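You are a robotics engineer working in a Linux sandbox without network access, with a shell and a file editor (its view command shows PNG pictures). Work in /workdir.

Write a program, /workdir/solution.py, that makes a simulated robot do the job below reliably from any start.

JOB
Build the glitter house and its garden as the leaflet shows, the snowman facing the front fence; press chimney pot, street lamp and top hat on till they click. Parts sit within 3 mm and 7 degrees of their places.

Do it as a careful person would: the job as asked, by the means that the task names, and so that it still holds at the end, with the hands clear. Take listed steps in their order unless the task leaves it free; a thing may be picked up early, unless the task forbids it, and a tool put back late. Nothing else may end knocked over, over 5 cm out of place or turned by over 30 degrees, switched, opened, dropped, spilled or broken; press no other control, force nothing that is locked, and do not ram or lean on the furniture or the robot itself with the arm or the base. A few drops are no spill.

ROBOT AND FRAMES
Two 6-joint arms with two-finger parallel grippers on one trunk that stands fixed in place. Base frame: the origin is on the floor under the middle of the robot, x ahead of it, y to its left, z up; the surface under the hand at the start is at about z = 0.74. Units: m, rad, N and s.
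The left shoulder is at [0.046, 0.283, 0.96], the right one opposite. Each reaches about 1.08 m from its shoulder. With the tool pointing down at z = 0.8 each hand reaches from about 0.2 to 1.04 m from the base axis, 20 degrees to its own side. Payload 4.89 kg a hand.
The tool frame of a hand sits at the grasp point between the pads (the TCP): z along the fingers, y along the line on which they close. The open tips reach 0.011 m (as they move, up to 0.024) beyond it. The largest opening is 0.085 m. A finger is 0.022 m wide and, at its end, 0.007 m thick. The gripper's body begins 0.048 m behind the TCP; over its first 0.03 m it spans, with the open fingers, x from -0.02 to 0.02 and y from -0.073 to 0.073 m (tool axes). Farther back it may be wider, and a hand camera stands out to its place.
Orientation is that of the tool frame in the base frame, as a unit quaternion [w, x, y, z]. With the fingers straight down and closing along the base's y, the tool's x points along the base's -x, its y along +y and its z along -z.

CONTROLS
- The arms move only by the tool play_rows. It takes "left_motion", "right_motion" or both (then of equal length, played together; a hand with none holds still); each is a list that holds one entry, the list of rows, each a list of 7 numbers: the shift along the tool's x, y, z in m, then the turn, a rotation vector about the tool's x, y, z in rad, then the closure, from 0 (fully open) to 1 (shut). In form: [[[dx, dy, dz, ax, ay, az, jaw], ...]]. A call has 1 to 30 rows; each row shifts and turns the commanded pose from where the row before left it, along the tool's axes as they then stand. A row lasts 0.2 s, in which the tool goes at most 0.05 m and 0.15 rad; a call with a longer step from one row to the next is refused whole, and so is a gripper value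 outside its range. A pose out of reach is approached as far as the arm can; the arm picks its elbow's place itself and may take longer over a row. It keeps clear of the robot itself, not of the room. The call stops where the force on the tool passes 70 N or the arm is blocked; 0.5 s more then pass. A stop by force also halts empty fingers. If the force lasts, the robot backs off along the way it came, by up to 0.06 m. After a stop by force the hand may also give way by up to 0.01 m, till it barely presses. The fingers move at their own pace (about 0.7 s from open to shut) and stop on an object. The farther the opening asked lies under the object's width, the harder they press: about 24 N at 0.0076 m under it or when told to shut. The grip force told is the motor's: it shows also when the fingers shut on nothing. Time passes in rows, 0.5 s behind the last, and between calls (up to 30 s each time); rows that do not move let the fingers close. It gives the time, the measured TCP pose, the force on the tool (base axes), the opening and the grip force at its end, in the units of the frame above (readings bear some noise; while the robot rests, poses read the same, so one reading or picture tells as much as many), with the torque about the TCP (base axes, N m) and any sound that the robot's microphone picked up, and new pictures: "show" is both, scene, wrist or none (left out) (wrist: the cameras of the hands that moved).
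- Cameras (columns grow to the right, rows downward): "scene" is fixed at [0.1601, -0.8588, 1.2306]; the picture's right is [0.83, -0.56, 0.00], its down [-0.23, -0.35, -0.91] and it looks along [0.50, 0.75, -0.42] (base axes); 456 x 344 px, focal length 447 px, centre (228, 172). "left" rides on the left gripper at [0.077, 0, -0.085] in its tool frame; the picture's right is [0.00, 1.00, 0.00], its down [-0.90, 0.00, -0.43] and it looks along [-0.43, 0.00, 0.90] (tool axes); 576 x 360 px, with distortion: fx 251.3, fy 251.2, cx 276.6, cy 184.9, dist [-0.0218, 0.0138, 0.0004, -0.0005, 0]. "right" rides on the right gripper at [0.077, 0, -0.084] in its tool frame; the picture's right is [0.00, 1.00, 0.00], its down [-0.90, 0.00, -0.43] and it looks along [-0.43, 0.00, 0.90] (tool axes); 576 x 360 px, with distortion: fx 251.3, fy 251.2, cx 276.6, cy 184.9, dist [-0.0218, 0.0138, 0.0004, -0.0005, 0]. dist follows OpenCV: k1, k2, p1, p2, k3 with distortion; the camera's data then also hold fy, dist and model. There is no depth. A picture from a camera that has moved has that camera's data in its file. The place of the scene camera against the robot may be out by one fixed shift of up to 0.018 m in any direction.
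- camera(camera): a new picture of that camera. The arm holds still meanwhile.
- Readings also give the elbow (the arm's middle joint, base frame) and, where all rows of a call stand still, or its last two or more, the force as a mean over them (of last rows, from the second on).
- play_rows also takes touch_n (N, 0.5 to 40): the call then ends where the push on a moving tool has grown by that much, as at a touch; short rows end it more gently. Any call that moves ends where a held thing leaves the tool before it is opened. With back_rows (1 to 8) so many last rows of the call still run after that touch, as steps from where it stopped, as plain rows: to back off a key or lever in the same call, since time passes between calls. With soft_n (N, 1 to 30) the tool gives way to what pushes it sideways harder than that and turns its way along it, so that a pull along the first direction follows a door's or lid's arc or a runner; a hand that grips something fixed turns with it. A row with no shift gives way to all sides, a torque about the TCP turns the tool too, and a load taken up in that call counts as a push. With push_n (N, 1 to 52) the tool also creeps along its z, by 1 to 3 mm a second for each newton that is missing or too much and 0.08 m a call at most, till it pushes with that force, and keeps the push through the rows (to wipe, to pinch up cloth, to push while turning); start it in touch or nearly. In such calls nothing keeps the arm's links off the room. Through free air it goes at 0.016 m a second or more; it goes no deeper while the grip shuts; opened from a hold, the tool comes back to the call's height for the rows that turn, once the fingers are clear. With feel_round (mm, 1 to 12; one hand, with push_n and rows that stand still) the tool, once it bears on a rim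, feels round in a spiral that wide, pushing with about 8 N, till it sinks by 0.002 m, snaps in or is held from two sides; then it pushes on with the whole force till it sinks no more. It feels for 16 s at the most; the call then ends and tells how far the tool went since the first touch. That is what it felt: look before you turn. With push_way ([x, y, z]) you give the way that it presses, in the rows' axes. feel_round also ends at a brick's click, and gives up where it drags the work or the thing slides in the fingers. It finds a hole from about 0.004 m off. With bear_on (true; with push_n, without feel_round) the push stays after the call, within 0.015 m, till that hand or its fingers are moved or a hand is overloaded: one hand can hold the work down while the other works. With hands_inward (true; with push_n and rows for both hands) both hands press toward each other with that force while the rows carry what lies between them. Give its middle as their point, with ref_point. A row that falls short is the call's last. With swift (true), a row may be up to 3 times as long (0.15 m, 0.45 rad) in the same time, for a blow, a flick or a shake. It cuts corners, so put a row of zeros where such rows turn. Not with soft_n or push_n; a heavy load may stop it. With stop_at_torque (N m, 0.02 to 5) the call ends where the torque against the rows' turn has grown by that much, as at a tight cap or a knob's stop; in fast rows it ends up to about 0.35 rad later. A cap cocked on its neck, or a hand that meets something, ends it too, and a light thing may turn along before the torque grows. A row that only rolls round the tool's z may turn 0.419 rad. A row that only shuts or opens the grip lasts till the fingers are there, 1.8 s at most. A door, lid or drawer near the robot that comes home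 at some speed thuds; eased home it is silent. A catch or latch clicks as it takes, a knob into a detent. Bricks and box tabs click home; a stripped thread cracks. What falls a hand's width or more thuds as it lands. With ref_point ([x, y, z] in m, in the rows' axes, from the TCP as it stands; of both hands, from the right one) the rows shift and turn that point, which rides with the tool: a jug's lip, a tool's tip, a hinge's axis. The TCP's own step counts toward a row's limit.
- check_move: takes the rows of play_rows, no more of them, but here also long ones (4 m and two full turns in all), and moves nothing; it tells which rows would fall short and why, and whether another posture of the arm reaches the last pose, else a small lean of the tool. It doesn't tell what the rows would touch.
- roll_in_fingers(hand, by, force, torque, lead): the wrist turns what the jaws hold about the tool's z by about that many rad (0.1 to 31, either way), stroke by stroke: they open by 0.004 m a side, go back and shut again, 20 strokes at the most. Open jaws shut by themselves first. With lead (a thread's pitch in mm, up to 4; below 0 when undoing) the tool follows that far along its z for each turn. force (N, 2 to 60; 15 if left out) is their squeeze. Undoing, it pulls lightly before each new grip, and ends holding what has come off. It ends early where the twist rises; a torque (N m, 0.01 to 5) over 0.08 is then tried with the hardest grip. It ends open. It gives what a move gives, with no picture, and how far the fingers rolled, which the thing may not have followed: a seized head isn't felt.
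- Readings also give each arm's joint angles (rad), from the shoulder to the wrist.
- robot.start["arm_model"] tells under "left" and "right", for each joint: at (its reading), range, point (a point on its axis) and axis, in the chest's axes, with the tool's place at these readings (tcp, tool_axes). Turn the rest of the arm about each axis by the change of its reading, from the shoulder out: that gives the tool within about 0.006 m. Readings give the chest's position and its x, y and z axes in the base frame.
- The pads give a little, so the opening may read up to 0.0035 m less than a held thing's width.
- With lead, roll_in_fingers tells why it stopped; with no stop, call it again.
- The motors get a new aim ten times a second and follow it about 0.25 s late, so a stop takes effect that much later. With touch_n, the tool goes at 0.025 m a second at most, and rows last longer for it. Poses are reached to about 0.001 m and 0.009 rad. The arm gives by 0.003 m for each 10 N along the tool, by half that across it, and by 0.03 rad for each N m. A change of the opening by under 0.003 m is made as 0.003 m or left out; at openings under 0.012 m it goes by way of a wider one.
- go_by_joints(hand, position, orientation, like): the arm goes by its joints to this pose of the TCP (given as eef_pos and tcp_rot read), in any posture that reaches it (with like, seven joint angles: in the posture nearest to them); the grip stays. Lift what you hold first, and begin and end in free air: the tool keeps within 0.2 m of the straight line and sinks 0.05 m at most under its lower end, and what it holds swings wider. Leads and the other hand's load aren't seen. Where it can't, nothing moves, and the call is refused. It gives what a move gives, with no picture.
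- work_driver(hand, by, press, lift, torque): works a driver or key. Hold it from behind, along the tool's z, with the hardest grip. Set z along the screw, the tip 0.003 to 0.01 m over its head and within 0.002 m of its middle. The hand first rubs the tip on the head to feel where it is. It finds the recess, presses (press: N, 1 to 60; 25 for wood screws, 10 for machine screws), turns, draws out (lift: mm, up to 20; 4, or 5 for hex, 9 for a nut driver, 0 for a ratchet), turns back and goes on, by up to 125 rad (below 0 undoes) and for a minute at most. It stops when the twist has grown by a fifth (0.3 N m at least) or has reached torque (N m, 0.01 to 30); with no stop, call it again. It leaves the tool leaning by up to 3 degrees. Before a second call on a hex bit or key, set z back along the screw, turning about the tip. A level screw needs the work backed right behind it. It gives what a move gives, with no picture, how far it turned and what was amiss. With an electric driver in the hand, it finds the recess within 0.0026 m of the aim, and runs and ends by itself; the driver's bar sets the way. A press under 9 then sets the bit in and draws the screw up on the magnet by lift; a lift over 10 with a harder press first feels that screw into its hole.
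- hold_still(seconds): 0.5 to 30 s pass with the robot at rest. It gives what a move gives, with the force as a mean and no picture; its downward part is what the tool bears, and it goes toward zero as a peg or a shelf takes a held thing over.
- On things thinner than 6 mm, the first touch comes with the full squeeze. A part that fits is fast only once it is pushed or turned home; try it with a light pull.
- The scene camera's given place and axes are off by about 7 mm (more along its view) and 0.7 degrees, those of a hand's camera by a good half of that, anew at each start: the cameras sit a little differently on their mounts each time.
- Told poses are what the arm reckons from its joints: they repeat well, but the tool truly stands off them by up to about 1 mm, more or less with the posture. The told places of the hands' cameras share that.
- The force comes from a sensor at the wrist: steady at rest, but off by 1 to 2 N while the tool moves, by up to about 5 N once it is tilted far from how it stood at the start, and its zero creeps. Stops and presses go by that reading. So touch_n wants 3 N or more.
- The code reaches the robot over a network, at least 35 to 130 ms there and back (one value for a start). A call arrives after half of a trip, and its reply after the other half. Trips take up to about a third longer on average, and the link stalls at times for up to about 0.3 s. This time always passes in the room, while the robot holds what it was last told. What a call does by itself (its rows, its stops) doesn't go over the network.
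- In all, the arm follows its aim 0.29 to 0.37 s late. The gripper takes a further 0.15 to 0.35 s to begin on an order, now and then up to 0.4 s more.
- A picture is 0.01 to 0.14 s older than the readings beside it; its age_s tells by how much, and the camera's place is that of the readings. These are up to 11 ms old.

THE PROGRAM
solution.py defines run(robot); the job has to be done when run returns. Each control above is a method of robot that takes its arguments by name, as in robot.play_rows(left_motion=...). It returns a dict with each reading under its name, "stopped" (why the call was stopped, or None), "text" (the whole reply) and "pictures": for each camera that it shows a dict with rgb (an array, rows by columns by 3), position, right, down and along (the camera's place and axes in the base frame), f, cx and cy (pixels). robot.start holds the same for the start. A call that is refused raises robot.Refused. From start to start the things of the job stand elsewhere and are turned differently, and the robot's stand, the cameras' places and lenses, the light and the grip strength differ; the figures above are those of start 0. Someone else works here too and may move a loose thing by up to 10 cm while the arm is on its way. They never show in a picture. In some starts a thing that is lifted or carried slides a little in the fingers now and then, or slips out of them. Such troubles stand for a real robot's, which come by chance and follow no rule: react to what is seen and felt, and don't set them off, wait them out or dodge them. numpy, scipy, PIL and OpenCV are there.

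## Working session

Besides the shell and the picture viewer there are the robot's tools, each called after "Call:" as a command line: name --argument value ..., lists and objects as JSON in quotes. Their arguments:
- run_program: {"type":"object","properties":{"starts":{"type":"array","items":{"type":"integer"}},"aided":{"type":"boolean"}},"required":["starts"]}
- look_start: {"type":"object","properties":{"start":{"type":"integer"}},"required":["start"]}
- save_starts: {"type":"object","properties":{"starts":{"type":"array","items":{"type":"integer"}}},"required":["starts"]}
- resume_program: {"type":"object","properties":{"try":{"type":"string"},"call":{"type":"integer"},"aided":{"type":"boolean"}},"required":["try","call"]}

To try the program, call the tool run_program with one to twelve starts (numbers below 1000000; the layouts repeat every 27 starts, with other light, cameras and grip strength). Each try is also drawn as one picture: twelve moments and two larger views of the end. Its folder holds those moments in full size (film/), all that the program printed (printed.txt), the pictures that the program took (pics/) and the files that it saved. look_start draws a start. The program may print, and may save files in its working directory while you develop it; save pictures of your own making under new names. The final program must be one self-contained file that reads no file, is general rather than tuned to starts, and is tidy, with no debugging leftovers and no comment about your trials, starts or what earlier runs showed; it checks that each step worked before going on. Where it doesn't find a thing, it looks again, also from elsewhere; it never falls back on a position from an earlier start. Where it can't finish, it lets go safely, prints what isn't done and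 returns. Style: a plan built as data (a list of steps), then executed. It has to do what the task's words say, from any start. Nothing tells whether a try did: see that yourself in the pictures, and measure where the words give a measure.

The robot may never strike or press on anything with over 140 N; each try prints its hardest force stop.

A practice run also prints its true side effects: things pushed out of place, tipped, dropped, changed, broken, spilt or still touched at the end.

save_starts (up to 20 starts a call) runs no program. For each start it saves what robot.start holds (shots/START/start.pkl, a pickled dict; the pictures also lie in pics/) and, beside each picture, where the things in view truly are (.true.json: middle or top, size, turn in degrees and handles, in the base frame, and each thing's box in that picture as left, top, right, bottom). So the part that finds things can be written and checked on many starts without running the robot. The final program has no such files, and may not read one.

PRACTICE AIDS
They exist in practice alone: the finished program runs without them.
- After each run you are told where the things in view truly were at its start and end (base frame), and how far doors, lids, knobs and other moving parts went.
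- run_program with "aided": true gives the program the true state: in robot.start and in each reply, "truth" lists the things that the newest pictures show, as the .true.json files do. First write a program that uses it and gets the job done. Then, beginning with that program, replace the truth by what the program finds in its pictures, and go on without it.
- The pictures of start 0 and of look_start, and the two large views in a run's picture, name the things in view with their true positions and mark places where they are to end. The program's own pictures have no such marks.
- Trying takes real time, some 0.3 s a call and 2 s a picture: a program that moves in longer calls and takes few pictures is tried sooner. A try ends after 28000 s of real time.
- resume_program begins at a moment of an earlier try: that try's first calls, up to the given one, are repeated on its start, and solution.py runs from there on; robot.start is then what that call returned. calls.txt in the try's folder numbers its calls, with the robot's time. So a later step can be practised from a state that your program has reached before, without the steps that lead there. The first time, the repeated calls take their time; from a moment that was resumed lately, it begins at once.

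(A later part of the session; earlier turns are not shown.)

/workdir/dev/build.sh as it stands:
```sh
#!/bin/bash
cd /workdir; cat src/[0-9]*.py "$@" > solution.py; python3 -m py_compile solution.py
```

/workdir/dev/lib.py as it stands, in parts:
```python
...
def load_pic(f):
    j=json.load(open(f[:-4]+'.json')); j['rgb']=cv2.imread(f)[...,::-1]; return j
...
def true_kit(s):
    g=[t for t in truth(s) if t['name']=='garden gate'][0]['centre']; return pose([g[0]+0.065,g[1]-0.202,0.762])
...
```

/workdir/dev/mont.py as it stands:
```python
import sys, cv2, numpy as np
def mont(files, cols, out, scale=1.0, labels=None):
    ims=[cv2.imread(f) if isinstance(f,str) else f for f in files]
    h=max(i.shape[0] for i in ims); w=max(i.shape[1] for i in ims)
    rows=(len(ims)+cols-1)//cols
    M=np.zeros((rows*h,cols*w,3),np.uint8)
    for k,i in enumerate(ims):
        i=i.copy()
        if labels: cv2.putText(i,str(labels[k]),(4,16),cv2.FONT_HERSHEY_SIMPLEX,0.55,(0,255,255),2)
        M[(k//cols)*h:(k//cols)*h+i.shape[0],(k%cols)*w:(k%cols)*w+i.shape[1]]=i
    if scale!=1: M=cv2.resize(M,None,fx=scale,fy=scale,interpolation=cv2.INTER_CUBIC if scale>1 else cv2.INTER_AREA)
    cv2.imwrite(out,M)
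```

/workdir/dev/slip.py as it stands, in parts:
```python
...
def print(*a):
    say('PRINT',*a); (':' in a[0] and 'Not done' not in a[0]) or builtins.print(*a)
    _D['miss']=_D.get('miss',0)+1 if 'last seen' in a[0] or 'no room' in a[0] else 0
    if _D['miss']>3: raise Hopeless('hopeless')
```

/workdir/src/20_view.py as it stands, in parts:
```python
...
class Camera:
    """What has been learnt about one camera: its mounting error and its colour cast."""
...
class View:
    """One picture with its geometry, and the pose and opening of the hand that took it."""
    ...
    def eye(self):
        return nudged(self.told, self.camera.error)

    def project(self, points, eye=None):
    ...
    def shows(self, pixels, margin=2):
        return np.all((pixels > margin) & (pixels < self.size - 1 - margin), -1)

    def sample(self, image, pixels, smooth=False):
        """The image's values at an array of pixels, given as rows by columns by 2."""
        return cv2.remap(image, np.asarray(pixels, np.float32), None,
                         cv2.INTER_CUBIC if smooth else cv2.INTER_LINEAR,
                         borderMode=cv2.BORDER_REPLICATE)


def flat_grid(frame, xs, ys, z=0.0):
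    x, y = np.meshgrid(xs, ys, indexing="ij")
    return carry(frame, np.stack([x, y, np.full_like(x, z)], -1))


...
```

Call:
save_starts --starts '[2120,2121,2122,2123,2124,2125,2126,2127,2128,2129,2130,2131,2132,2133,2134,2135,2136,2137,2138,2139]'

```text
shots/2120: start.pkl, pics/000_scene.true.json, pics/000_right.true.json, pics/000_left.true.json
shots/2121: start.pkl, pics/000_scene.true.json, pics/000_right.true.json, pics/000_left.true.json
shots/2122: start.pkl, pics/000_scene.true.json, pics/000_right.true.json, pics/000_left.true.json
shots/2123: start.pkl, pics/000_scene.true.json, pics/000_right.true.json, pics/000_left.true.json
shots/2124: start.pkl, pics/000_scene.true.json, pics/000_right.true.json, pics/000_left.true.json
shots/2125: start.pkl, pics/000_scene.true.json, pics/000_right.true.json, pics/000_left.true.json
shots/2126: start.pkl, pics/000_scene.true.json, pics/000_right.true.json, pics/000_left.true.json
shots/2127: start.pkl, pics/000_scene.true.json, pics/000_right.true.json, pics/000_left.true.json
shots/2128: start.pkl, pics/000_scene.true.json, pics/000_right.true.json, pics/000_left.true.json
shots/2129: start.pkl, pics/000_scene.true.json, pics/000_right.true.json, pics/000_left.true.json
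shots/2130: start.pkl, pics/000_scene.true.json, pics/000_right.true.json, pics/000_left.true.json
shots/2131: start.pkl, pics/000_scene.true.json, pics/000_right.true.json, pics/000_left.true.json
shots/2132: start.pkl, pics/000_scene.true.json, pics/000_right.true.json, pics/000_left.true.json
shots/2133: start.pkl, pics/000_scene.true.json, pics/000_right.true.json, pics/000_left.true.json
shots/2134: start.pkl, pics/000_scene.true.json, pics/000_right.true.json, pics/000_left.true.json
shots/2135: start.pkl, pics/000_scene.true.json, pics/000_right.true.json, pics/000_left.true.json
shots/2136: start.pkl, pics/000_scene.true.json, pics/000_right.true.json, pics/000_left.true.json
shots/2137: start.pkl, pics/000_scene.true.json, pics/000_right.true.json, pics/000_left.true.json
shots/2138: start.pkl, pics/000_scene.true.json, pics/000_right.true.json, pics/000_left.true.json
shots/2139: start.pkl, pics/000_scene.true.json, pics/000_right.true.json, pics/000_left.true.json
```

Call:
save_starts --starts '[2140,2141,2142,2143,2144,2145,2146,2147,2148,2149,2150,2151,2152,2153,2154,2155,2156,2157,2158,2159]'

```text
shots/2140: start.pkl, pics/000_scene.true.json, pics/000_right.true.json, pics/000_left.true.json
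shots/2141: start.pkl, pics/000_scene.true.json, pics/000_right.true.json, pics/000_left.true.json
shots/2142: start.pkl, pics/000_scene.true.json, pics/000_right.true.json, pics/000_left.true.json
shots/2143: start.pkl, pics/000_scene.true.json, pics/000_right.true.json, pics/000_left.true.json
shots/2144: start.pkl, pics/000_scene.true.json, pics/000_right.true.json, pics/000_left.true.json
shots/2145: start.pkl, pics/000_scene.true.json, pics/000_right.true.json, pics/000_left.true.json
shots/2146: start.pkl, pics/000_scene.true.json, pics/000_right.true.json, pics/000_left.true.json
shots/2147: start.pkl, pics/000_scene.true.json, pics/000_right.true.json, pics/000_left.true.json
shots/2148: start.pkl, pics/000_scene.true.json, pics/000_right.true.json, pics/000_left.true.json
shots/2149: start.pkl, pics/000_scene.true.json, pics/000_right.true.json, pics/000_left.true.json
shots/2150: start.pkl, pics/000_scene.true.json, pics/000_right.true.json, pics/000_left.true.json
shots/2151: start.pkl, pics/000_scene.true.json, pics/000_right.true.json, pics/000_left.true.json
shots/2152: start.pkl, pics/000_scene.true.json, pics/000_right.true.json, pics/000_left.true.json
shots/2153: start.pkl, pics/000_scene.true.json, pics/000_right.true.json, pics/000_left.true.json
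shots/2154: start.pkl, pics/000_scene.true.json, pics/000_right.true.json, pics/000_left.true.json
shots/2155: start.pkl, pics/000_scene.true.json, pics/000_right.true.json, pics/000_left.true.json
shots/2156: start.pkl, pics/000_scene.true.json, pics/000_right.true.json, pics/000_left.true.json
shots/2157: start.pkl, pics/000_scene.true.json, pics/000_right.true.json, pics/000_left.true.json
shots/2158: start.pkl, pics/000_scene.true.json, pics/000_right.true.json, pics/000_left.true.json
shots/2159: start.pkl, pics/000_scene.true.json, pics/000_right.true.json, pics/000_left.true.json
```

Call:
save_starts --starts '[2160,2161,2162,2163,2164,2165,2166,2167,2168,2169,2170,2171,2172,2173,2174,2175,2176,2177,2178,2179]'

```text
shots/2160: start.pkl, pics/000_scene.true.json, pics/000_right.true.json, pics/000_left.true.json
shots/2161: start.pkl, pics/000_scene.true.json, pics/000_right.true.json, pics/000_left.true.json
shots/2162: start.pkl, pics/000_scene.true.json, pics/000_right.true.json, pics/000_left.true.json
shots/2163: start.pkl, pics/000_scene.true.json, pics/000_right.true.json, pics/000_left.true.json
shots/2164: start.pkl, pics/000_scene.true.json, pics/000_right.true.json, pics/000_left.true.json
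shots/2165: start.pkl, pics/000_scene.true.json, pics/000_right.true.json, pics/000_left.true.json
shots/2166: start.pkl, pics/000_scene.true.json, pics/000_right.true.json, pics/000_left.true.json
shots/2167: start.pkl, pics/000_scene.true.json, pics/000_right.true.json, pics/000_left.true.json
shots/2168: start.pkl, pics/000_scene.true.json, pics/000_right.true.json, pics/000_left.true.json
shots/2169: start.pkl, pics/000_scene.true.json, pics/000_right.true.json, pics/000_left.true.json
shots/2170: start.pkl, pics/000_scene.true.json, pics/000_right.true.json, pics/000_left.true.json
shots/2171: start.pkl, pics/000_scene.true.json, pics/000_right.true.json, pics/000_left.true.json
shots/2172: start.pkl, pics/000_scene.true.json, pics/000_right.true.json, pics/000_left.true.json
shots/2173: start.pkl, pics/000_scene.true.json, pics/000_right.true.json, pics/000_left.true.json
shots/2174: start.pkl, pics/000_scene.true.json, pics/000_right.true.json, pics/000_left.true.json
shots/2175: start.pkl, pics/000_scene.true.json, pics/000_right.true.json, pics/000_left.true.json
shots/2176: start.pkl, pics/000_scene.true.json, pics/000_right.true.json, pics/000_left.true.json
shots/2177: start.pkl, pics/000_scene.true.json, pics/000_right.true.json, pics/000_left.true.json
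shots/2178: start.pkl, pics/000_scene.true.json, pics/000_right.true.json, pics/000_left.true.json
shots/2179: start.pkl, pics/000_scene.true.json, pics/000_right.true.json, pics/000_left.true.json
```

```bash
cd /workdir/dev; cat > u3.py <<'E'
# rank cameras by the brightness of the bare board
from lib import *
rows=[]
for s in sorted(int(os.path.basename(d)) for d in glob.glob('/workdir/shots/*')):
    try: kit=true_kit(s)
    except Exception: kit=true_kit(s%27)
    for side in ('left','right'):
        v=View(load_pic(f'/workdir/shots/{s}/pics/000_{side}.png'),Camera(),np.eye(4),np.eye(4),0.085)
        px=v.project(flat_grid(kit,np.linspace(-0.125,-0.095,5),np.linspace(-0.42,0.42,80),-0.013)); ok=v.shows(px,6)
        val=v.sample(v.rgb,px)[ok]; val=val[val.min(1)>0.1]
        if len(val)<25: continue
        rows.append((s,side,np.median(val,0),(v.rgb.min(2)>0.98).mean()))
print(len(rows))
for key in (lambda r:-r[2][1:].sum(),lambda r:-r[3],lambda r:r[2].sum()):
    print(*['%d%s %s %.2f |'%(s,sd[0],np.round(w,2),c) for s,sd,w,c in sorted(rows,key=key)[:12]])
E
./py u3.py; ./py t12.py
```

```text
346
2057r [1.   1.   0.82] 0.43 | 2022l [1.   1.   0.72] 0.38 | 2021l [0.97 0.89 0.7 ] 0.24 | 2023l [1.   0.88 0.65] 0.10 | 2044l [0.92 0.83 0.66] 0.07 | 2043l [0.95 0.84 0.6 ] 0.23 | 2149r [0.91 0.83 0.61] 0.18 | 2161r [0.92 0.82 0.61] 0.10 | 5l [0.89 0.8  0.63] 0.05 | 2l [0.85 0.79 0.63] 0.00 | 2143l [0.96 0.82 0.59] 0.09 | 2072l [0.93 0.81 0.6 ] 0.00 |
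2057r [1.   1.   0.82] 0.43 | 2022l [1.   1.   0.72] 0.38 | 2021l [0.97 0.89 0.7 ] 0.24 | 2043l [0.95 0.84 0.6 ] 0.23 | 2149r [0.91 0.83 0.61] 0.18 | 20r [0.89 0.79 0.61] 0.16 | 2161r [0.92 0.82 0.61] 0.10 | 2023l [1.   0.88 0.65] 0.10 | 2143l [0.96 0.82 0.59] 0.09 | 2123r [0.91 0.8  0.58] 0.09 | 2044l [0.92 0.83 0.66] 0.07 | 2062l [0.8  0.61 0.39] 0.06 |
2068r [0.45 0.39 0.28] 0.00 | 2064r [0.58 0.5  0.36] 0.00 | 2025r [0.62 0.53 0.39] 0.00 | 2132l [0.63 0.54 0.39] 0.00 | 20l [0.63 0.54 0.39] 0.00 | 2069r [0.63 0.55 0.4 ] 0.00 | 2102r [0.64 0.55 0.4 ] 0.00 | 2169r [0.65 0.56 0.4 ] 0.00 | 2177l [0.66 0.57 0.4 ] 0.00 | 2132r [0.64 0.57 0.41] 0.00 | 2149l [0.65 0.58 0.42] 0.00 | 2094r [0.64 0.59 0.44] 0.00 |
400
bright 2023l [1. 1. 1.] g0.28 s1.83 | 2057r [1. 1. 1.] g0.29 s2.04 | 2123r [1. 1. 1.] g0.48 s2.30 | 13l [1. 1. 1.] g0.39 s2.48 | 2021l [1. 1. 1.] g0.58 s1.84 | 2149r [1. 1. 1.] g0.77 s2.09 | 2022l [1. 1. 1.] g0.46 s2.02 | 2043l [1. 1. 1.] g0.41 s2.41 |
dark 2068r [0.51 0.51 0.51] g0.80 s2.35 | 2064r [0.65 0.64 0.63] g0.73 s1.96 | 2154l [0.66 0.66 0.64] g0.36 s1.80 | 20l [0.7  0.68 0.66] g0.70 s2.10 | 2132l [0.69 0.68 0.68] g0.33 s1.91 |
warm 2050r [0.9  0.82 0.76] g0.75 s1.84 | 2159r [0.95 0.88 0.83] g0.48 s2.00 | 9r [1.   0.98 0.87] g0.37 s2.01 | 2071l [0.91 0.85 0.81] g0.40 s2.04 | 2052l [0.93 0.86 0.82] g0.78 s2.26 |
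cold 22l [0.8  0.86 0.91] g0.68 s2.08 | 2162l [0.77 0.82 0.85] g0.50 s1.98 | 2128l [0.81 0.85 0.89] g0.31 s2.01 | 2095r [0.76 0.81 0.84] g0.91 s2.12 | 2088r [0.84 0.89 0.91] g0.72 s1.85 |
green 9r [1.   0.98 0.87] g0.37 s2.01 | 2053r [0.88 0.9  0.87] g0.99 s2.09 | 2000l [0.81 0.84 0.84] g0.63 s1.96 |
magenta 2146r [0.92 0.88 0.89] g0.50 s2.07 | 2032l [0.9  0.89 0.94] g0.79 s2.35 | 2037r [0.83 0.84 0.89] g0.65 s1.69 |
grain 2172r [0.87 0.86 0.88] g1.26 s2.42 | 2084r [0.81 0.82 0.83] g1.22 s1.94 | 2082r [0.79 0.8  0.81] g1.19 s2.19 | 2130r [0.92 0.9  0.87] g1.18 s2.14 | 2169r [0.74 0.73 0.72] g1.18 s2.20 |
blur 2016l [0.87 0.86 0.84] g0.36 s1.55 | 2067r [0.92 0.89 0.87] g0.37 s1.56 | 2153r [0.87 0.83 0.83] g0.50 s1.57 | 2179l [1.   0.99 0.96] g0.45 s1.58 | 2099r [0.82 0.81 0.8 ] g0.48 s1.58 |
clipped 15
```

```bash
cd /workdir; dev/build.sh dev/trace.py
```

```text
(no output)
```

Call:
run_program --starts '[2057,2149,2161,2123,2143,2044,2132,2159,2162,2172,2153,2179]'

```text
start 2057: the program ran to its end; ended at 4281 s after 1285 calls; force stops 0; side effects: none; picture: runs/043_start2057/film.png
truly, at the start (base frame, m): side wall middle [0.736, 0.355, 0.778], turned -90.0 degrees; side wall middle [0.666, 0.355, 0.778], turned -90.0 degrees; back gable middle [0.736, 0.262, 0.798], turned -90.0 degrees; door gable middle [0.666, 0.262, 0.798], turned -90.0 degrees; garden gate middle [0.596, 0.262, 0.772], turned -90.0 degrees; picket fence middle [0.596, 0.355, 0.769], turned -90.0 degrees; picket fence middle [0.596, 0.44, 0.769], turned -90.0 degrees; picket fence middle [0.666, 0.44, 0.769], turned -90.0 degrees; picket fence middle [0.736, 0.44, 0.769], turned -90.0 degrees; small glitter tree middle [0.666, -0.28, 0.777], turned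 -90.0 degrees; small glitter tree middle [0.538, -0.237, 0.777], turned -73.0 degrees; tall glitter tree middle [0.625, -0.353, 0.783], turned 48.0 degrees; battery tea light middle [0.566, -0.153, 0.769], turned -54.0 degrees; glitter roof middle [0.708, -0.172, 0.788], turned -90.0 degrees; snowman middle [0.601, -0.21, 0.778], turned -90.0 degrees; chimney pot middle [0.638, -0.217, 0.757], turned 23.0 degrees
truly, at the end (base frame, m): side wall middle [0.736, 0.355, 0.778], turned -90.0 degrees; side wall middle [0.666, 0.355, 0.778], turned -90.0 degrees; back gable middle [0.736, 0.262, 0.798], turned -90.0 degrees; door gable middle [0.666, 0.262, 0.798], turned -90.0 degrees; garden gate middle [0.596, 0.262, 0.772], turned -90.0 degrees; picket fence middle [0.596, 0.355, 0.769], turned -90.0 degrees; picket fence middle [0.596, 0.44, 0.769], turned -90.0 degrees; picket fence middle [0.666, 0.44, 0.769], turned -90.0 degrees; picket fence middle [0.736, 0.44, 0.769], turned -90.0 degrees; small glitter tree middle [0.666, -0.28, 0.777], turned -90.0 degrees; small glitter tree middle [0.538, -0.237, 0.777], turned -73.0 degrees; tall glitter tree middle [0.625, -0.353, 0.783], turned 48.0 degrees; battery tea light middle [0.702, 0.089, 0.773], turned -53.0 degrees; glitter roof middle [0.708, -0.172, 0.788], turned -90.0 degrees; snowman middle [0.601, -0.21, 0.778], turned -90.0 degrees; chimney pot middle [0.638, -0.217, 0.757], turned 23.0 degrees
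tea light: it is not where it was last seen
tea light: it is not where it was last seen
tea light: it is not where it was last seen
tea light: it is not where it was last seen
tea light: it is not where it was last seen
tea light: it is not where it was last seen
tea light: it is not where it was last seen
tea light: it is not where it was last seen
tea light: it is not where it was last seen
tea light: it is not where it was last seen
tea light: it is not where it was last seen
tea light: it is not where it was last seen
tea light: it is not where it was last seen
Stopped: the tea light would not go into its place
Not done: tea light, right wall, left wall, door gable, back gable, roof, chimney pot, tall tree, back tree, left tree, street lamp, snowman, top hat, gate, right fence, middle fence, left fence, side fence

start 2149: the program ran to its end; ended at 1576 s after 691 calls; force stops 0; side effects: none; picture: runs/043_start2149/film.png
truly, at the start (base frame, m): side wall middle [0.736, 0.255, 0.778], turned -90.0 degrees; side wall middle [0.666, 0.255, 0.778], turned -90.0 degrees; back gable middle [0.736, 0.162, 0.798], turned -90.0 degrees; door gable middle [0.666, 0.162, 0.798], turned -90.0 degrees; garden gate middle [0.596, 0.162, 0.772], turned -90.0 degrees; picket fence middle [0.596, 0.255, 0.769], turned -90.0 degrees; picket fence middle [0.596, 0.34, 0.769], turned -90.0 degrees; picket fence middle [0.666, 0.34, 0.769], turned -90.0 degrees; picket fence middle [0.736, 0.34, 0.769], turned -90.0 degrees; small glitter tree middle [0.54, -0.394, 0.777], turned 157.0 degrees; small glitter tree middle [0.541, -0.157, 0.777], turned 139.0 degrees; tall glitter tree middle [0.547, -0.468, 0.783], turned 4.0 degrees; battery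 tea light middle [0.616, -0.258, 0.769], turned -134.0 degrees; glitter roof middle [0.741, -0.274, 0.784], turned 174.0 degrees; snowman middle [0.601, -0.31, 0.778], turned -90.0 degrees; chimney pot middle [0.55, -0.25, 0.757], turned 15.0 degrees
truly, at the end (base frame, m): side wall middle [0.701, -0.044, 0.782], turned 180.0 degrees; side wall middle [0.701, 0.024, 0.782], turned 0.0 degrees; back gable middle [0.731, -0.01, 0.802], turned -90.0 degrees; door gable middle [0.671, -0.01, 0.802], turned -90.0 degrees; garden gate middle [0.597, -0.01, 0.776], turned 90.0 degrees; picket fence middle [0.597, -0.123, 0.773], turned -90.0 degrees; picket fence middle [0.597, -0.064, 0.773], turned 90.0 degrees; picket fence middle [0.597, 0.044, 0.773], turned 89.0 degrees; picket fence middle [0.633, -0.167, 0.773], turned 0.0 degrees; small glitter tree middle [0.657, 0.056, 0.781], turned 104.0 degrees; small glitter tree middle [0.725, -0.15, 0.781], turned -178.0 degrees; tall glitter tree middle [0.725, -0.09, 0.787], turned 88.0 degrees; glitter roof middle [0.701, -0.01, 0.842], turned -90.0 degrees; snowman middle [0.657, -0.116, 0.782], turned -90.0 degrees; chimney pot middle [0.701, -0.01, 0.882], turned 21.0 degrees; street lamp middle [0.633, -0.054, 0.799], turned 152.0 degrees
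The house and its garden are built.

start 2161: the program ran to its end; ended at 1681 s after 758 calls; force stops 0; side effects: none; picture: runs/043_start2161/film.png
truly, at the start (base frame, m): side wall middle [0.636, 0.355, 0.778], turned -90.0 degrees; side wall middle [0.566, 0.355, 0.778], turned -90.0 degrees; back gable middle [0.636, 0.262, 0.798], turned -90.0 degrees; door gable middle [0.566, 0.262, 0.798], turned -90.0 degrees; garden gate middle [0.496, 0.262, 0.772], turned -90.0 degrees; picket fence middle [0.496, 0.355, 0.769], turned -90.0 degrees; picket fence middle [0.496, 0.44, 0.769], turned -90.0 degrees; picket fence middle [0.566, 0.44, 0.769], turned -90.0 degrees; picket fence middle [0.636, 0.44, 0.769], turned -90.0 degrees; small glitter tree middle [0.433, -0.303, 0.777], turned -97.0 degrees; small glitter tree middle [0.459, -0.459, 0.754], turned -147.0 degrees; tall glitter tree middle [0.632, -0.333, 0.783], turned -142.0 degrees; battery tea light middle [0.474, -0.154, 0.769], turned -100.0 degrees; glitter roof middle [0.608, -0.172, 0.788], turned -90.0 degrees; snowman middle [0.501, -0.21, 0.778], turned -90.0 degrees; chimney pot middle [0.441, -0.262, 0.757], turned -30.0 degrees
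truly, at the end (base frame, m): side wall middle [0.601, 0.055, 0.782], turned 180.0 degrees; back gable middle [0.631, 0.089, 0.802], turned -90.0 degrees; door gable middle [0.57, 0.089, 0.802], turned -90.0 degrees; garden gate middle [0.497, 0.089, 0.776], turned 90.0 degrees; picket fence middle [0.496, -0.024, 0.773], turned -90.0 degrees; picket fence middle [0.497, 0.143, 0.773], turned 90.0 degrees; picket fence middle [0.497, 0.035, 0.773], turned 90.0 degrees; picket fence middle [0.532, -0.068, 0.773], turned -180.0 degrees; small glitter tree middle [0.625, -0.05, 0.781], turned -59.0 degrees; small glitter tree middle [0.557, 0.155, 0.781], turned -96.0 degrees; tall glitter tree middle [0.625, 0.009, 0.787], turned -9.0 degrees; glitter roof middle [0.601, 0.089, 0.842], turned 90.0 degrees; snowman middle [0.557, -0.017, 0.782], turned -90.0 degrees; chimney pot middle [0.601, 0.089, 0.882], turned -88.0 degrees; street lamp middle [0.533, 0.045, 0.799], turned -165.0 degrees; top hat middle [0.557, -0.017, 0.813], turned 147.0 degrees
tea light: it has been moved
tall tree: the part left the right hand
back tree: the part left the right hand
The house and its garden are built.

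start 2123: the program ran to its end; ended at 1732 s after 776 calls; force stops 0; side effects: none; picture: runs/043_start2123/film.png
truly, at the start (base frame, m): side wall middle [0.686, 0.255, 0.778], turned -90.0 degrees; side wall middle [0.616, 0.255, 0.778], turned -90.0 degrees; back gable middle [0.686, 0.162, 0.798], turned -90.0 degrees; door gable middle [0.616, 0.162, 0.798], turned -90.0 degrees; garden gate middle [0.546, 0.162, 0.772], turned -90.0 degrees; picket fence middle [0.546, 0.255, 0.769], turned -90.0 degrees; picket fence middle [0.546, 0.34, 0.769], turned -90.0 degrees; picket fence middle [0.616, 0.34, 0.769], turned -90.0 degrees; picket fence middle [0.686, 0.34, 0.769], turned -90.0 degrees; small glitter tree middle [0.564, -0.455, 0.762], turned 8.0 degrees; small glitter tree middle [0.488, -0.171, 0.777], turned 133.0 degrees; tall glitter tree middle [0.617, -0.446, 0.783], turned -107.0 degrees; battery tea light middle [0.574, -0.263, 0.769], turned -89.0 degrees; glitter roof middle [0.658, -0.272, 0.788], turned -90.0 degrees; snowman middle [0.551, -0.31, 0.778], turned -90.0 degrees; chimney pot middle [0.692, -0.414, 0.757], turned -94.0 degrees
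truly, at the end (base frame, m): side wall middle [0.649, 0.025, 0.782], turned 180.0 degrees; side wall middle [0.65, -0.044, 0.782], turned 0.0 degrees; back gable middle [0.68, -0.01, 0.802], turned -90.0 degrees; door gable middle [0.62, -0.01, 0.802], turned -90.0 degrees; garden gate middle [0.546, -0.01, 0.776], turned 90.0 degrees; picket fence middle [0.546, -0.123, 0.773], turned -90.0 degrees; picket fence middle [0.546, 0.044, 0.773], turned -90.0 degrees; picket fence middle [0.546, -0.064, 0.773], turned 90.0 degrees; picket fence middle [0.581, -0.167, 0.773], turned 0.0 degrees; small glitter tree middle [0.606, 0.056, 0.781], turned 29.0 degrees; small glitter tree middle [0.674, -0.15, 0.781], turned -156.0 degrees; tall glitter tree middle [0.674, -0.089, 0.787], turned -15.0 degrees; glitter roof middle [0.649, -0.01, 0.842], turned 90.0 degrees; snowman middle [0.606, -0.116, 0.782], turned -90.0 degrees; chimney pot middle [0.649, -0.01, 0.882], turned 179.0 degrees; street lamp middle [0.582, -0.054, 0.799], turned -153.0 degrees
back tree: the part left the right hand
side fence: the part left the left hand
The house and its garden are built.

start 2143: the program ran to its end; ended at 1573 s after 709 calls; force stops 0; side effects: none; picture: runs/043_start2143/film.png
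truly, at the start (base frame, m): side wall middle [0.636, 0.355, 0.778], turned -90.0 degrees; side wall middle [0.566, 0.355, 0.778], turned -90.0 degrees; back gable middle [0.636, 0.262, 0.798], turned -90.0 degrees; door gable middle [0.566, 0.262, 0.798], turned -90.0 degrees; garden gate middle [0.496, 0.262, 0.772], turned -90.0 degrees; picket fence middle [0.496, 0.355, 0.769], turned -90.0 degrees; picket fence middle [0.496, 0.44, 0.769], turned -90.0 degrees; picket fence middle [0.566, 0.44, 0.769], turned -90.0 degrees; picket fence middle [0.636, 0.44, 0.769], turned -90.0 degrees; small glitter tree middle [0.438, -0.216, 0.777], turned -57.0 degrees; small glitter tree middle [0.43, -0.278, 0.777], turned -76.0 degrees; tall glitter tree middle [0.637, -0.356, 0.783], turned -96.0 degrees; battery tea light middle [0.452, -0.118, 0.769], turned 177.0 degrees; glitter roof middle [0.608, -0.172, 0.788], turned -90.0 degrees; snowman middle [0.503, -0.244, 0.778], turned -107.0 degrees; chimney pot middle [0.442, -0.374, 0.757], turned -90.0 degrees
truly, at the end (base frame, m): side wall middle [0.602, 0.055, 0.782], turned 180.0 degrees; back gable middle [0.632, 0.089, 0.802], turned -90.0 degrees; door gable middle [0.572, 0.089, 0.802], turned -90.0 degrees; picket fence middle [0.498, 0.035, 0.773], turned 90.0 degrees; picket fence middle [0.498, -0.024, 0.773], turned -90.0 degrees; picket fence middle [0.534, -0.068, 0.773], turned -180.0 degrees; small glitter tree middle [0.558, 0.156, 0.781], turned -114.0 degrees; small glitter tree middle [0.626, -0.051, 0.781], turned -30.0 degrees; tall glitter tree middle [0.626, 0.009, 0.787], turned -9.0 degrees; glitter roof middle [0.603, 0.089, 0.842], turned -90.0 degrees; snowman middle [0.558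, -0.017, 0.782], turned -91.0 degrees; chimney pot middle [0.603, 0.089, 0.882], turned -89.0 degrees; street lamp middle [0.534, 0.045, 0.799], turned -156.0 degrees; top hat middle [0.558, -0.017, 0.813], turned -5.0 degrees; half-made scrapbook page middle [0.54, -0.645, 0.74], its own corners [[0.456, -0.58, 0.74], [0.474, -0.729, 0.74], [0.623, -0.711, 0.74], [0.605, -0.562, 0.74]], 100% lying open; flat card middle [0.703, -0.59, 0.8], turned 180.0 degrees
roof: it has been moved
The house and its garden are built.

start 2044: the program ran to its end; ended at 1641 s after 721 calls; force stops 0; side effects: none; picture: runs/043_start2044/film.png
truly, at the start (base frame, m): side wall middle [0.736, 0.405, 0.778], turned -90.0 degrees; side wall middle [0.666, 0.405, 0.778], turned -90.0 degrees; back gable middle [0.736, 0.312, 0.798], turned -90.0 degrees; door gable middle [0.666, 0.312, 0.798], turned -90.0 degrees; garden gate middle [0.596, 0.312, 0.772], turned -90.0 degrees; picket fence middle [0.596, 0.405, 0.769], turned -90.0 degrees; picket fence middle [0.596, 0.49, 0.769], turned -90.0 degrees; picket fence middle [0.666, 0.49, 0.769], turned -90.0 degrees; picket fence middle [0.736, 0.49, 0.769], turned -90.0 degrees; small glitter tree middle [0.621, -0.286, 0.777], turned 78.0 degrees; small glitter tree middle [0.546, -0.21, 0.777], turned 160.0 degrees; tall glitter tree middle [0.736, -0.23, 0.783], turned -90.0 degrees; battery tea light middle [0.564, -0.093, 0.769], turned -44.0 degrees; glitter roof middle [0.708, -0.122, 0.788], turned -90.0 degrees; snowman middle [0.6, -0.186, 0.778], turned 45.0 degrees; chimney pot middle [0.713, -0.321, 0.757], turned -141.0 degrees
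truly, at the end (base frame, m): side wall middle [0.702, 0.106, 0.782], turned 0.0 degrees; back gable middle [0.732, 0.14, 0.802], turned -90.0 degrees; door gable middle [0.672, 0.14, 0.802], turned -90.0 degrees; garden gate middle [0.598, 0.14, 0.776], turned 90.0 degrees; picket fence middle [0.598, 0.027, 0.773], turned 90.0 degrees; picket fence middle [0.598, 0.086, 0.773], turned 90.0 degrees; picket fence middle [0.598, 0.194, 0.773], turned -90.0 degrees; picket fence middle [0.634, -0.017, 0.773], turned 0.0 degrees; small glitter tree middle [0.658, 0.206, 0.781], turned 37.0 degrees; small glitter tree middle [0.726, 0.0, 0.781], turned -156.0 degrees; tall glitter tree middle [0.726, 0.06, 0.787], turned 64.0 degrees; glitter roof middle [0.702, 0.14, 0.842], turned -90.0 degrees; snowman middle [0.658, 0.034, 0.782], turned -90.0 degrees; chimney pot middle [0.702, 0.14, 0.882], turned -144.0 degrees; street lamp middle [0.634, 0.096, 0.799], turned 158.0 degrees; top hat middle [0.658, 0.034, 0.813], turned -112.0 degrees
left tree: it has been moved
The house and its garden are built.

start 2132: the program ran to its end; ended at 1556 s after 684 calls; force stops 0; side effects: none; picture: runs/043_start2132/film.png
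truly, at the start (base frame, m): side wall middle [0.636, 0.255, 0.778], turned -90.0 degrees; side wall middle [0.566, 0.255, 0.778], turned -90.0 degrees; back gable middle [0.636, 0.162, 0.798], turned -90.0 degrees; door gable middle [0.566, 0.162, 0.798], turned -90.0 degrees; garden gate middle [0.496, 0.162, 0.772], turned -90.0 degrees; picket fence middle [0.496, 0.255, 0.769], turned -90.0 degrees; picket fence middle [0.496, 0.34, 0.769], turned -90.0 degrees; picket fence middle [0.566, 0.34, 0.769], turned -90.0 degrees; picket fence middle [0.636, 0.34, 0.769], turned -90.0 degrees; small glitter tree middle [0.621, -0.431, 0.777], turned -45.0 degrees; small glitter tree middle [0.499, -0.38, 0.777], turned -90.0 degrees; tall glitter tree middle [0.431, -0.474, 0.783], turned -51.0 degrees; battery tea light middle [0.524, -0.254, 0.769], turned 165.0 degrees; glitter roof middle [0.608, -0.272, 0.788], turned -90.0 degrees; snowman middle [0.499, -0.331, 0.778], turned 134.0 degrees; chimney pot middle [0.452, -0.34, 0.757], turned 25.0 degrees
truly, at the end (base frame, m): side wall middle [0.6, -0.045, 0.782], turned 0.0 degrees; back gable middle [0.63, -0.011, 0.802], turned -90.0 degrees; door gable middle [0.57, -0.011, 0.802], turned -90.0 degrees; garden gate middle [0.496, -0.011, 0.776], turned 90.0 degrees; picket fence middle [0.496, -0.065, 0.773], turned 90.0 degrees; picket fence middle [0.496, -0.124, 0.773], turned -90.0 degrees; picket fence middle [0.496, 0.043, 0.773], turned 90.0 degrees; picket fence middle [0.532, -0.168, 0.773], turned 0.0 degrees; small glitter tree middle [0.624, -0.151, 0.781], turned 2.0 degrees; small glitter tree middle [0.556, 0.055, 0.781], turned 163.0 degrees; tall glitter tree middle [0.624, -0.091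, 0.787], turned 43.0 degrees; glitter roof middle [0.601, -0.011, 0.842], turned 90.0 degrees; snowman middle [0.556, -0.117, 0.782], turned -93.0 degrees; chimney pot middle [0.601, -0.011, 0.882], turned 22.0 degrees; street lamp middle [0.532, -0.055, 0.799], turned -167.0 degrees; top hat middle [0.556, -0.117, 0.813], turned 33.0 degrees
chimney pot: it has been moved
The house and its garden are built.

start 2159: the program ran to its end; ended at 1485 s after 660 calls; force stops 0; side effects: none; picture: runs/043_start2159/film.png
truly, at the start (base frame, m): side wall middle [0.636, 0.255, 0.778], turned -90.0 degrees; side wall middle [0.566, 0.255, 0.778], turned -90.0 degrees; back gable middle [0.636, 0.162, 0.798], turned -90.0 degrees; door gable middle [0.566, 0.162, 0.798], turned -90.0 degrees; garden gate middle [0.496, 0.162, 0.772], turned -90.0 degrees; picket fence middle [0.496, 0.255, 0.769], turned -90.0 degrees; picket fence middle [0.496, 0.34, 0.769], turned -90.0 degrees; picket fence middle [0.566, 0.34, 0.769], turned -90.0 degrees; picket fence middle [0.636, 0.34, 0.769], turned -90.0 degrees; small glitter tree middle [0.621, -0.431, 0.777], turned -45.0 degrees; small glitter tree middle [0.499, -0.38, 0.777], turned -90.0 degrees; tall glitter tree middle [0.431, -0.474, 0.783], turned -51.0 degrees; battery tea light middle [0.524, -0.254, 0.769], turned 165.0 degrees; glitter roof middle [0.608, -0.272, 0.788], turned -90.0 degrees; snowman middle [0.499, -0.331, 0.778], turned 134.0 degrees; chimney pot middle [0.452, -0.34, 0.757], turned 25.0 degrees
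truly, at the end (base frame, m): side wall middle [0.602, -0.044, 0.782], turned 180.0 degrees; back gable middle [0.632, -0.01, 0.802], turned -90.0 degrees; door gable middle [0.572, -0.01, 0.802], turned -90.0 degrees; garden gate middle [0.498, -0.01, 0.776], turned 90.0 degrees; picket fence middle [0.497, -0.123, 0.773], turned -90.0 degrees; picket fence middle [0.498, 0.044, 0.773], turned 90.0 degrees; picket fence middle [0.497, -0.064, 0.773], turned 90.0 degrees; picket fence middle [0.533, -0.167, 0.773], turned 180.0 degrees; small glitter tree middle [0.625, -0.15, 0.781], turned 0.0 degrees; small glitter tree middle [0.558, 0.056, 0.781], turned 166.0 degrees; tall glitter tree middle [0.625, -0.09, 0.787], turned 44.0 degrees; glitter roof middle [0.602, -0.01, 0.842], turned 90.0 degrees; snowman middle [0.557, -0.116, 0.782], turned -92.0 degrees; chimney pot middle [0.602, -0.01, 0.882], turned 22.0 degrees; street lamp middle [0.533, -0.054, 0.799], turned -173.0 degrees; top hat middle [0.557, -0.116, 0.813], turned 48.0 degrees
The house and its garden are built.

start 2162: the program ran to its end; ended at 1453 s after 636 calls; force stops 0; side effects: none; picture: runs/043_start2162/film.png
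truly, at the start (base frame, m): side wall middle [0.736, 0.405, 0.778], turned -90.0 degrees; side wall middle [0.666, 0.405, 0.778], turned -90.0 degrees; back gable middle [0.736, 0.312, 0.798], turned -90.0 degrees; door gable middle [0.666, 0.312, 0.798], turned -90.0 degrees; garden gate middle [0.596, 0.312, 0.772], turned -90.0 degrees; picket fence middle [0.596, 0.405, 0.769], turned -90.0 degrees; picket fence middle [0.596, 0.49, 0.769], turned -90.0 degrees; picket fence middle [0.666, 0.49, 0.769], turned -90.0 degrees; picket fence middle [0.736, 0.49, 0.769], turned -90.0 degrees; small glitter tree middle [0.666, -0.23, 0.777], turned -90.0 degrees; small glitter tree middle [0.552, -0.277, 0.777], turned -95.0 degrees; tall glitter tree middle [0.736, -0.23, 0.783], turned -90.0 degrees; battery tea light middle [0.575, -0.066, 0.769], turned -179.0 degrees; glitter roof middle [0.708, -0.122, 0.788], turned -90.0 degrees; snowman middle [0.601, -0.16, 0.778], turned -90.0 degrees; chimney pot middle [0.549, -0.162, 0.757], turned -26.0 degrees
truly, at the end (base frame, m): side wall middle [0.701, 0.106, 0.782], turned 180.0 degrees; back gable middle [0.731, 0.14, 0.802], turned -90.0 degrees; door gable middle [0.671, 0.14, 0.802], turned -90.0 degrees; garden gate middle [0.597, 0.14, 0.776], turned -90.0 degrees; picket fence middle [0.597, 0.027, 0.773], turned -90.0 degrees; picket fence middle [0.597, 0.194, 0.773], turned 90.0 degrees; picket fence middle [0.597, 0.086, 0.773], turned 89.0 degrees; picket fence middle [0.633, -0.017, 0.773], turned 180.0 degrees; small glitter tree middle [0.657, 0.206, 0.781], turned -155.0 degrees; small glitter tree middle [0.725, 0.0, 0.781], turned -52.0 degrees; tall glitter tree middle [0.725, 0.06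, 0.787], turned -4.0 degrees; glitter roof middle [0.701, 0.14, 0.842], turned -90.0 degrees; snowman middle [0.657, 0.034, 0.782], turned -89.0 degrees; chimney pot middle [0.701, 0.14, 0.882], turned 7.0 degrees; street lamp middle [0.633, 0.096, 0.799], turned 155.0 degrees; top hat middle [0.657, 0.034, 0.813], turned -21.0 degrees
The house and its garden are built.

start 2172: the program ran to its end; ended at 1545 s after 698 calls; force stops 0; side effects: none; picture: runs/043_start2172/film.png
truly, at the start (base frame, m): side wall middle [0.736, 0.255, 0.778], turned -90.0 degrees; side wall middle [0.666, 0.255, 0.778], turned -90.0 degrees; back gable middle [0.736, 0.162, 0.798], turned -90.0 degrees; door gable middle [0.666, 0.162, 0.798], turned -90.0 degrees; garden gate middle [0.596, 0.162, 0.772], turned -90.0 degrees; picket fence middle [0.596, 0.255, 0.769], turned -90.0 degrees; picket fence middle [0.596, 0.34, 0.769], turned -90.0 degrees; picket fence middle [0.666, 0.34, 0.769], turned -90.0 degrees; picket fence middle [0.736, 0.34, 0.769], turned -90.0 degrees; small glitter tree middle [0.673, -0.457, 0.762], turned 154.0 degrees; small glitter tree middle [0.725, -0.557, 0.753], turned 165.0 degrees; tall glitter tree middle [0.736, -0.38, 0.783], turned -90.0 degrees; battery tea light middle [0.64, -0.232, 0.769], turned -36.0 degrees; glitter roof middle [0.735, -0.277, 0.788], turned 86.0 degrees; snowman middle [0.601, -0.31, 0.778], turned -90.0 degrees; chimney pot middle [0.747, -0.426, 0.757], turned -62.0 degrees
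truly, at the end (base frame, m): side wall middle [0.702, -0.045, 0.782], turned 180.0 degrees; back gable middle [0.732, -0.01, 0.802], turned -90.0 degrees; door gable middle [0.672, -0.01, 0.802], turned -90.0 degrees; garden gate middle [0.598, -0.009, 0.776], turned 90.0 degrees; picket fence middle [0.598, -0.122, 0.773], turned 90.0 degrees; picket fence middle [0.598, 0.044, 0.773], turned 90.0 degrees; picket fence middle [0.598, -0.063, 0.773], turned 90.0 degrees; picket fence middle [0.634, -0.167, 0.773], turned 0.0 degrees; small glitter tree middle [0.726, -0.15, 0.781], turned -31.0 degrees; small glitter tree middle [0.658, 0.056, 0.781], turned -120.0 degrees; tall glitter tree middle [0.726, -0.09, 0.787], turned 3.0 degrees; glitter roof middle [0.703, -0.01, 0.842], turned 90.0 degrees; snowman middle [0.658, -0.115, 0.782], turned -90.0 degrees; chimney pot middle [0.703, -0.01, 0.882], turned -133.0 degrees; street lamp middle [0.634, -0.054, 0.799], turned 152.0 degrees; top hat middle [0.658, -0.115, 0.813], turned 147.0 degrees
The house and its garden are built.

start 2153: the program ran to its end; ended at 1649 s after 720 calls; force stops 0; side effects: none; picture: runs/043_start2153/film.png
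truly, at the start (base frame, m): side wall middle [0.686, 0.355, 0.778], turned -90.0 degrees; side wall middle [0.616, 0.355, 0.778], turned -90.0 degrees; back gable middle [0.686, 0.262, 0.798], turned -90.0 degrees; door gable middle [0.616, 0.262, 0.798], turned -90.0 degrees; garden gate middle [0.546, 0.262, 0.772], turned -90.0 degrees; picket fence middle [0.546, 0.355, 0.769], turned -90.0 degrees; picket fence middle [0.546, 0.44, 0.769], turned -90.0 degrees; picket fence middle [0.616, 0.44, 0.769], turned -90.0 degrees; picket fence middle [0.686, 0.44, 0.769], turned -90.0 degrees; small glitter tree middle [0.484, -0.102, 0.777], turned 96.0 degrees; small glitter tree middle [0.504, -0.31, 0.777], turned 18.0 degrees; tall glitter tree middle [0.494, -0.244, 0.783], turned -15.0 degrees; battery tea light middle [0.551, -0.142, 0.769], turned -90.0 degrees; glitter roof middle [0.658, -0.172, 0.788], turned -90.0 degrees; snowman middle [0.551, -0.21, 0.778], turned -90.0 degrees; chimney pot middle [0.724, -0.372, 0.748], turned 77.0 degrees
truly, at the end (base frame, m): side wall middle [0.652, 0.055, 0.782], turned 180.0 degrees; back gable middle [0.682, 0.089, 0.802], turned -90.0 degrees; door gable middle [0.622, 0.09, 0.802], turned -90.0 degrees; garden gate middle [0.548, 0.09, 0.776], turned 90.0 degrees; picket fence middle [0.548, -0.024, 0.773], turned -90.0 degrees; picket fence middle [0.548, 0.143, 0.773], turned -90.0 degrees; picket fence middle [0.547, 0.035, 0.773], turned 90.0 degrees; picket fence middle [0.583, -0.068, 0.773], turned 0.0 degrees; small glitter tree middle [0.675, -0.051, 0.781], turned 144.0 degrees; small glitter tree middle [0.608, 0.155, 0.781], turned 180.0 degrees; tall glitter tree middle [0.676, 0.009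, 0.787], turned 72.0 degrees; glitter roof middle [0.652, 0.09, 0.842], turned 90.0 degrees; snowman middle [0.607, -0.017, 0.782], turned -92.0 degrees; chimney pot middle [0.652, 0.09, 0.882], turned 151.0 degrees; street lamp middle [0.584, 0.045, 0.799], turned 176.0 degrees; top hat middle [0.607, -0.017, 0.813], turned 144.0 degrees
The house and its garden are built.

start 2179: the program ran to its end; ended at 1548 s after 661 calls; force stops 0; side effects: none; picture: runs/043_start2179/film.png
truly, at the start (base frame, m): side wall middle [0.736, 0.405, 0.778], turned -90.0 degrees; side wall middle [0.666, 0.405, 0.778], turned -90.0 degrees; back gable middle [0.736, 0.312, 0.798], turned -90.0 degrees; door gable middle [0.666, 0.312, 0.798], turned -90.0 degrees; garden gate middle [0.596, 0.312, 0.772], turned -90.0 degrees; picket fence middle [0.596, 0.405, 0.769], turned -90.0 degrees; picket fence middle [0.596, 0.49, 0.769], turned -90.0 degrees; picket fence middle [0.666, 0.49, 0.769], turned -90.0 degrees; picket fence middle [0.736, 0.49, 0.769], turned -90.0 degrees; small glitter tree middle [0.621, -0.286, 0.777], turned 78.0 degrees; small glitter tree middle [0.546, -0.21, 0.777], turned 160.0 degrees; tall glitter tree middle [0.736, -0.23, 0.783], turned -90.0 degrees; battery tea light middle [0.564, -0.093, 0.769], turned -44.0 degrees; glitter roof middle [0.708, -0.122, 0.788], turned -90.0 degrees; snowman middle [0.6, -0.186, 0.778], turned 45.0 degrees; chimney pot middle [0.713, -0.321, 0.757], turned -141.0 degrees
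truly, at the end (base frame, m): side wall middle [0.702, 0.105, 0.782], turned 180.0 degrees; back gable middle [0.732, 0.139, 0.802], turned -90.0 degrees; door gable middle [0.672, 0.139, 0.802], turned -90.0 degrees; garden gate middle [0.598, 0.14, 0.776], turned 90.0 degrees; picket fence middle [0.598, 0.027, 0.773], turned -90.0 degrees; picket fence middle [0.598, 0.193, 0.773], turned -90.0 degrees; picket fence middle [0.598, 0.085, 0.773], turned 90.0 degrees; picket fence middle [0.633, -0.018, 0.773], turned 179.0 degrees; small glitter tree middle [0.658, 0.205, 0.781], turned 15.0 degrees; small glitter tree middle [0.726, -0.001, 0.781], turned -156.0 degrees; tall glitter tree middle [0.725, 0.059, 0.787], turned 57.0 degrees; glitter roof middle [0.702, 0.139, 0.842], turned 90.0 degrees; snowman middle [0.658, 0.034, 0.782], turned -90.0 degrees; street lamp middle [0.634, 0.095, 0.799], turned 156.0 degrees; top hat middle [0.658, 0.034, 0.813], turned -110.0 degrees; half-made scrapbook page middle [0.64, -0.595, 0.74], its own corners [[0.556, -0.53, 0.74], [0.574, -0.679, 0.74], [0.723, -0.661, 0.74], [0.705, -0.512, 0.74]], 100% lying open
tea light: it has been moved
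The house and its garden are built.
```

```bash
cd /workdir/dev; head -70 ../runs/043_start2057/log.txt | tail -60; cat vc.py; cat t9.py
```

```text
[32 73 91] cal share 0.99 [ 2.9 -0.6  0.4] t0 y-0 [ 4.5 -0.3 13.7]
[41 96 135] search v14 roof 0.49 [  47.7 -232.1  -13.4] t0 y1
[41 96 149] search v14 tall tree 0.62 [ -35.8 -412.9  -13.5] t0 y4
[41 96 170] search v14 back tree 0.65 [   5.4 -340.1  -13.2] t0 y4
[41 96 185] search v14 left tree 0.61 [-122.8 -296.9  -13.3] t0 y-2
[41 96 225] search v14 snowman 0.33 [ -59.7 -269.9  -12.8] t0 y-97
[41 96 238] search v14 street lamp 0.50 [-122.9 -376.6   -5.1] t89 y-73
[41 96 298] search v14 tea light 0.32 [ 143.7 -207.2    2.7] t116 y-162
[41 96 308] search v14 chimney pot 0.46 [ -29.1 -283.2   -4.7] t90 y-49
[41 96 317] search v14 top hat 0.34 [  27.  -426.7  -16.8] t21 y-40
[46 143 356] close v18 snowman 0.51 [ -59.9 -269.7  -12.7] t0 y1 -
[57 171 388] close v22 tea light NONE
[64 186 404] close v24 top hat 0.53 [  27.5 -427.   -13. ] t0 y-38 -
[64 186 414] search v14 tea light 0.32 [ 143.7 -207.2    2.7] t116 y-162
[72 208 435] close v26 tea light NONE
[72 208 444] search v14 tea light 0.25 [-107.7 -257.4    7.7] t139 y-1
[82 250 486] close v30 tea light 0.43 [ -94.8 -213.2  -12.9] t0 y-5 -
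[88 262 506] search v32 tea light 0.27 [ 134.6 -180.5   25.6] t139 y-159
[92 279 522] close v35 tea light NONE
[92 279 529] search v32 tea light 0.25 [  34.8 -391.9    7.8] t139 y122
[97 303 549] close v37 tea light NONE
[97 303 556] search v32 tea light 0.24 [-121.9 -366.6   25.7] t139 y40
[102 326 577] close v39 tea light NONE
[108 343 596] search v41 tea light 0.33 [  96.7 -163.1    7.6] t139 y141
[113 361 613] close v44 tea light NONE
[113 361 619] search v41 tea light 0.28 [ -58.6 -166.8    7.7] t139 y39
[118 381 637] close v46 tea light NONE
[118 381 643] search v41 tea light 0.22 [-103.2  124.1    7.6] t139 y-80
[123 402 661] close v48 tea light NONE
[125 407 667] search v50 tea light 0.32 [-113.1  382.3   16.7] t139 y-99
[129 417 678] close v51 tea light NONE
[129 417 680] search v50 tea light 0.25 [-96.  83.  -2.] t36 y140
[134 433 695] close v53 tea light NONE
[134 433 698] search v50 tea light 0.19 [-44.  144.6  14.3] t120 y100
[139 450 712] close v55 tea light NONE
[139 450 712] == STEP tea light
[146 471 730] close v58 tea light 0.46 [ -94.7 -213.3  -12.9] t0 y-1 -
[148 471 737] move 0.8 take 0.1 lean 0 open 56 leave 0.1 lean 0 open 54 to [40. 30. -9.] t0 y0
[156 493 754] picked gap 37.2 f 11
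[160 498 761] inhand v61 tea light 0.45 moved [-1.  -0.   0.1] | prior - | fit -
[163 506 774]   touch [ 0.8 -0.1  0. ] [0.2 0.9 0.9]
[170 520 791] close v62 tea light NONE
[170 520 791] PRINT tea light: it is not where it was last seen
[178 540 818] search v65 tea light 0.28 [ -28.5 -205.6    7.8] t139 y121
[184 567 843] close v68 tea light NONE
[184 567 851] search v65 tea light 0.24 [-107.1  129.2    7.8] t139 y-100
[189 590 871] close v70 tea light NONE
[189 590 877] search v65 tea light 0.23 [ -10.6 -161.6    7.7] t139 y119
[194 612 897] close v72 tea light NONE
[202 630 921] search v74 tea light 0.29 [ 153.9 -187.     7.7] t139 y180
[209 653 944] close v78 tea light NONE
[209 653 957] search v74 tea light 0.15 None
[211 669 973] search v80 tea light 0.31 [-112.8  381.8   16.7] t139 y-100
[215 679 984] close v81 tea light NONE
[215 679 986] search v80 tea light 0.24 [-46.  137.9   7.7] t139 y-81
[224 700 1006] close v83 tea light NONE
[224 700 1009] search v80 tea light 0.00 None
[232 724 1043] search v85 tea light 0.27 [ 145.6 -396.8    7.7] t139 y160
[239 754 1071] close v89 tea light NONE
[239 754 1080] search v85 tea light 0.22 [-109.3 -344.4    2.5] t117 y40
# vc.py RUN start/view ... : crops of close looks with the fitted part drawn
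from lib import *
import re
ims=[]
for a in sys.argv[2:]:
    s,n=a.split('/'); n=int(n); run='%s_start%s'%(sys.argv[1],s); L=open(f'/workdir/runs/{run}/log.txt').read()
    m=re.search(r'close v%d ([a-z ]+) (\d\.\d\d) \[([^\]]*)\]'%n,L); p=np.array([float(x) for x in m[3].split()])*MM
    f=rv(run,n+2).other['where'].get(m[1]); k=KIND_OF[m[1]]
    ok=f is not None and np.linalg.norm(f[:3,3]-p)<0.002
    col=[crop(rv(run,n+i),middle_of(k,f) if ok else p,70,1,[(SHAPES[k],f)] if ok and i else []) for i in (0,1)]
    cv2.putText(col[0],a,(2,12),0,0.45,(255,0,0),1); ims.append(np.vstack(col)); print(a,m[1],m[2],np.round(p*1000))
cv2.imwrite('/workdir/v/a.png',np.hstack(ims))
# margins: score of the first and last close look of each step
import glob,re,collections,numpy as np,sys
A=collections.defaultdict(list);B=collections.defaultdict(list)
for f in sorted(glob.glob('/workdir/runs/0*/log.txt')):
    run=f.split('/')[3]
    if run[:3]<sys.argv[1]: continue
    for part in open(f).read().split('== STEP ')[1:]:
        name=part.split('\n')[0]; m=re.findall(r'close v(\d+) %s (\d\.\d\d) \[([^\]]*)\]'%name,part)
        if len(m)>1 and 'FAILED' not in part:
            tag=run[:3]+'_'+run.split('start')[1]
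            A[name].append((float(m[0][1]),tag+'/'+m[0][0])); B[name].append((float(m[-1][1]),tag+'/'+m[-1][0]))
for k in A: print('%-12s'%k,len(A[k]),'first',*['%.2f %s'%x for x in sorted(A[k])[:2]],'| placed',*['%.2f %s'%x for x in sorted(B[k])[:3]],'med %.2f'%np.median([s for s,_ in B[k]]))
```

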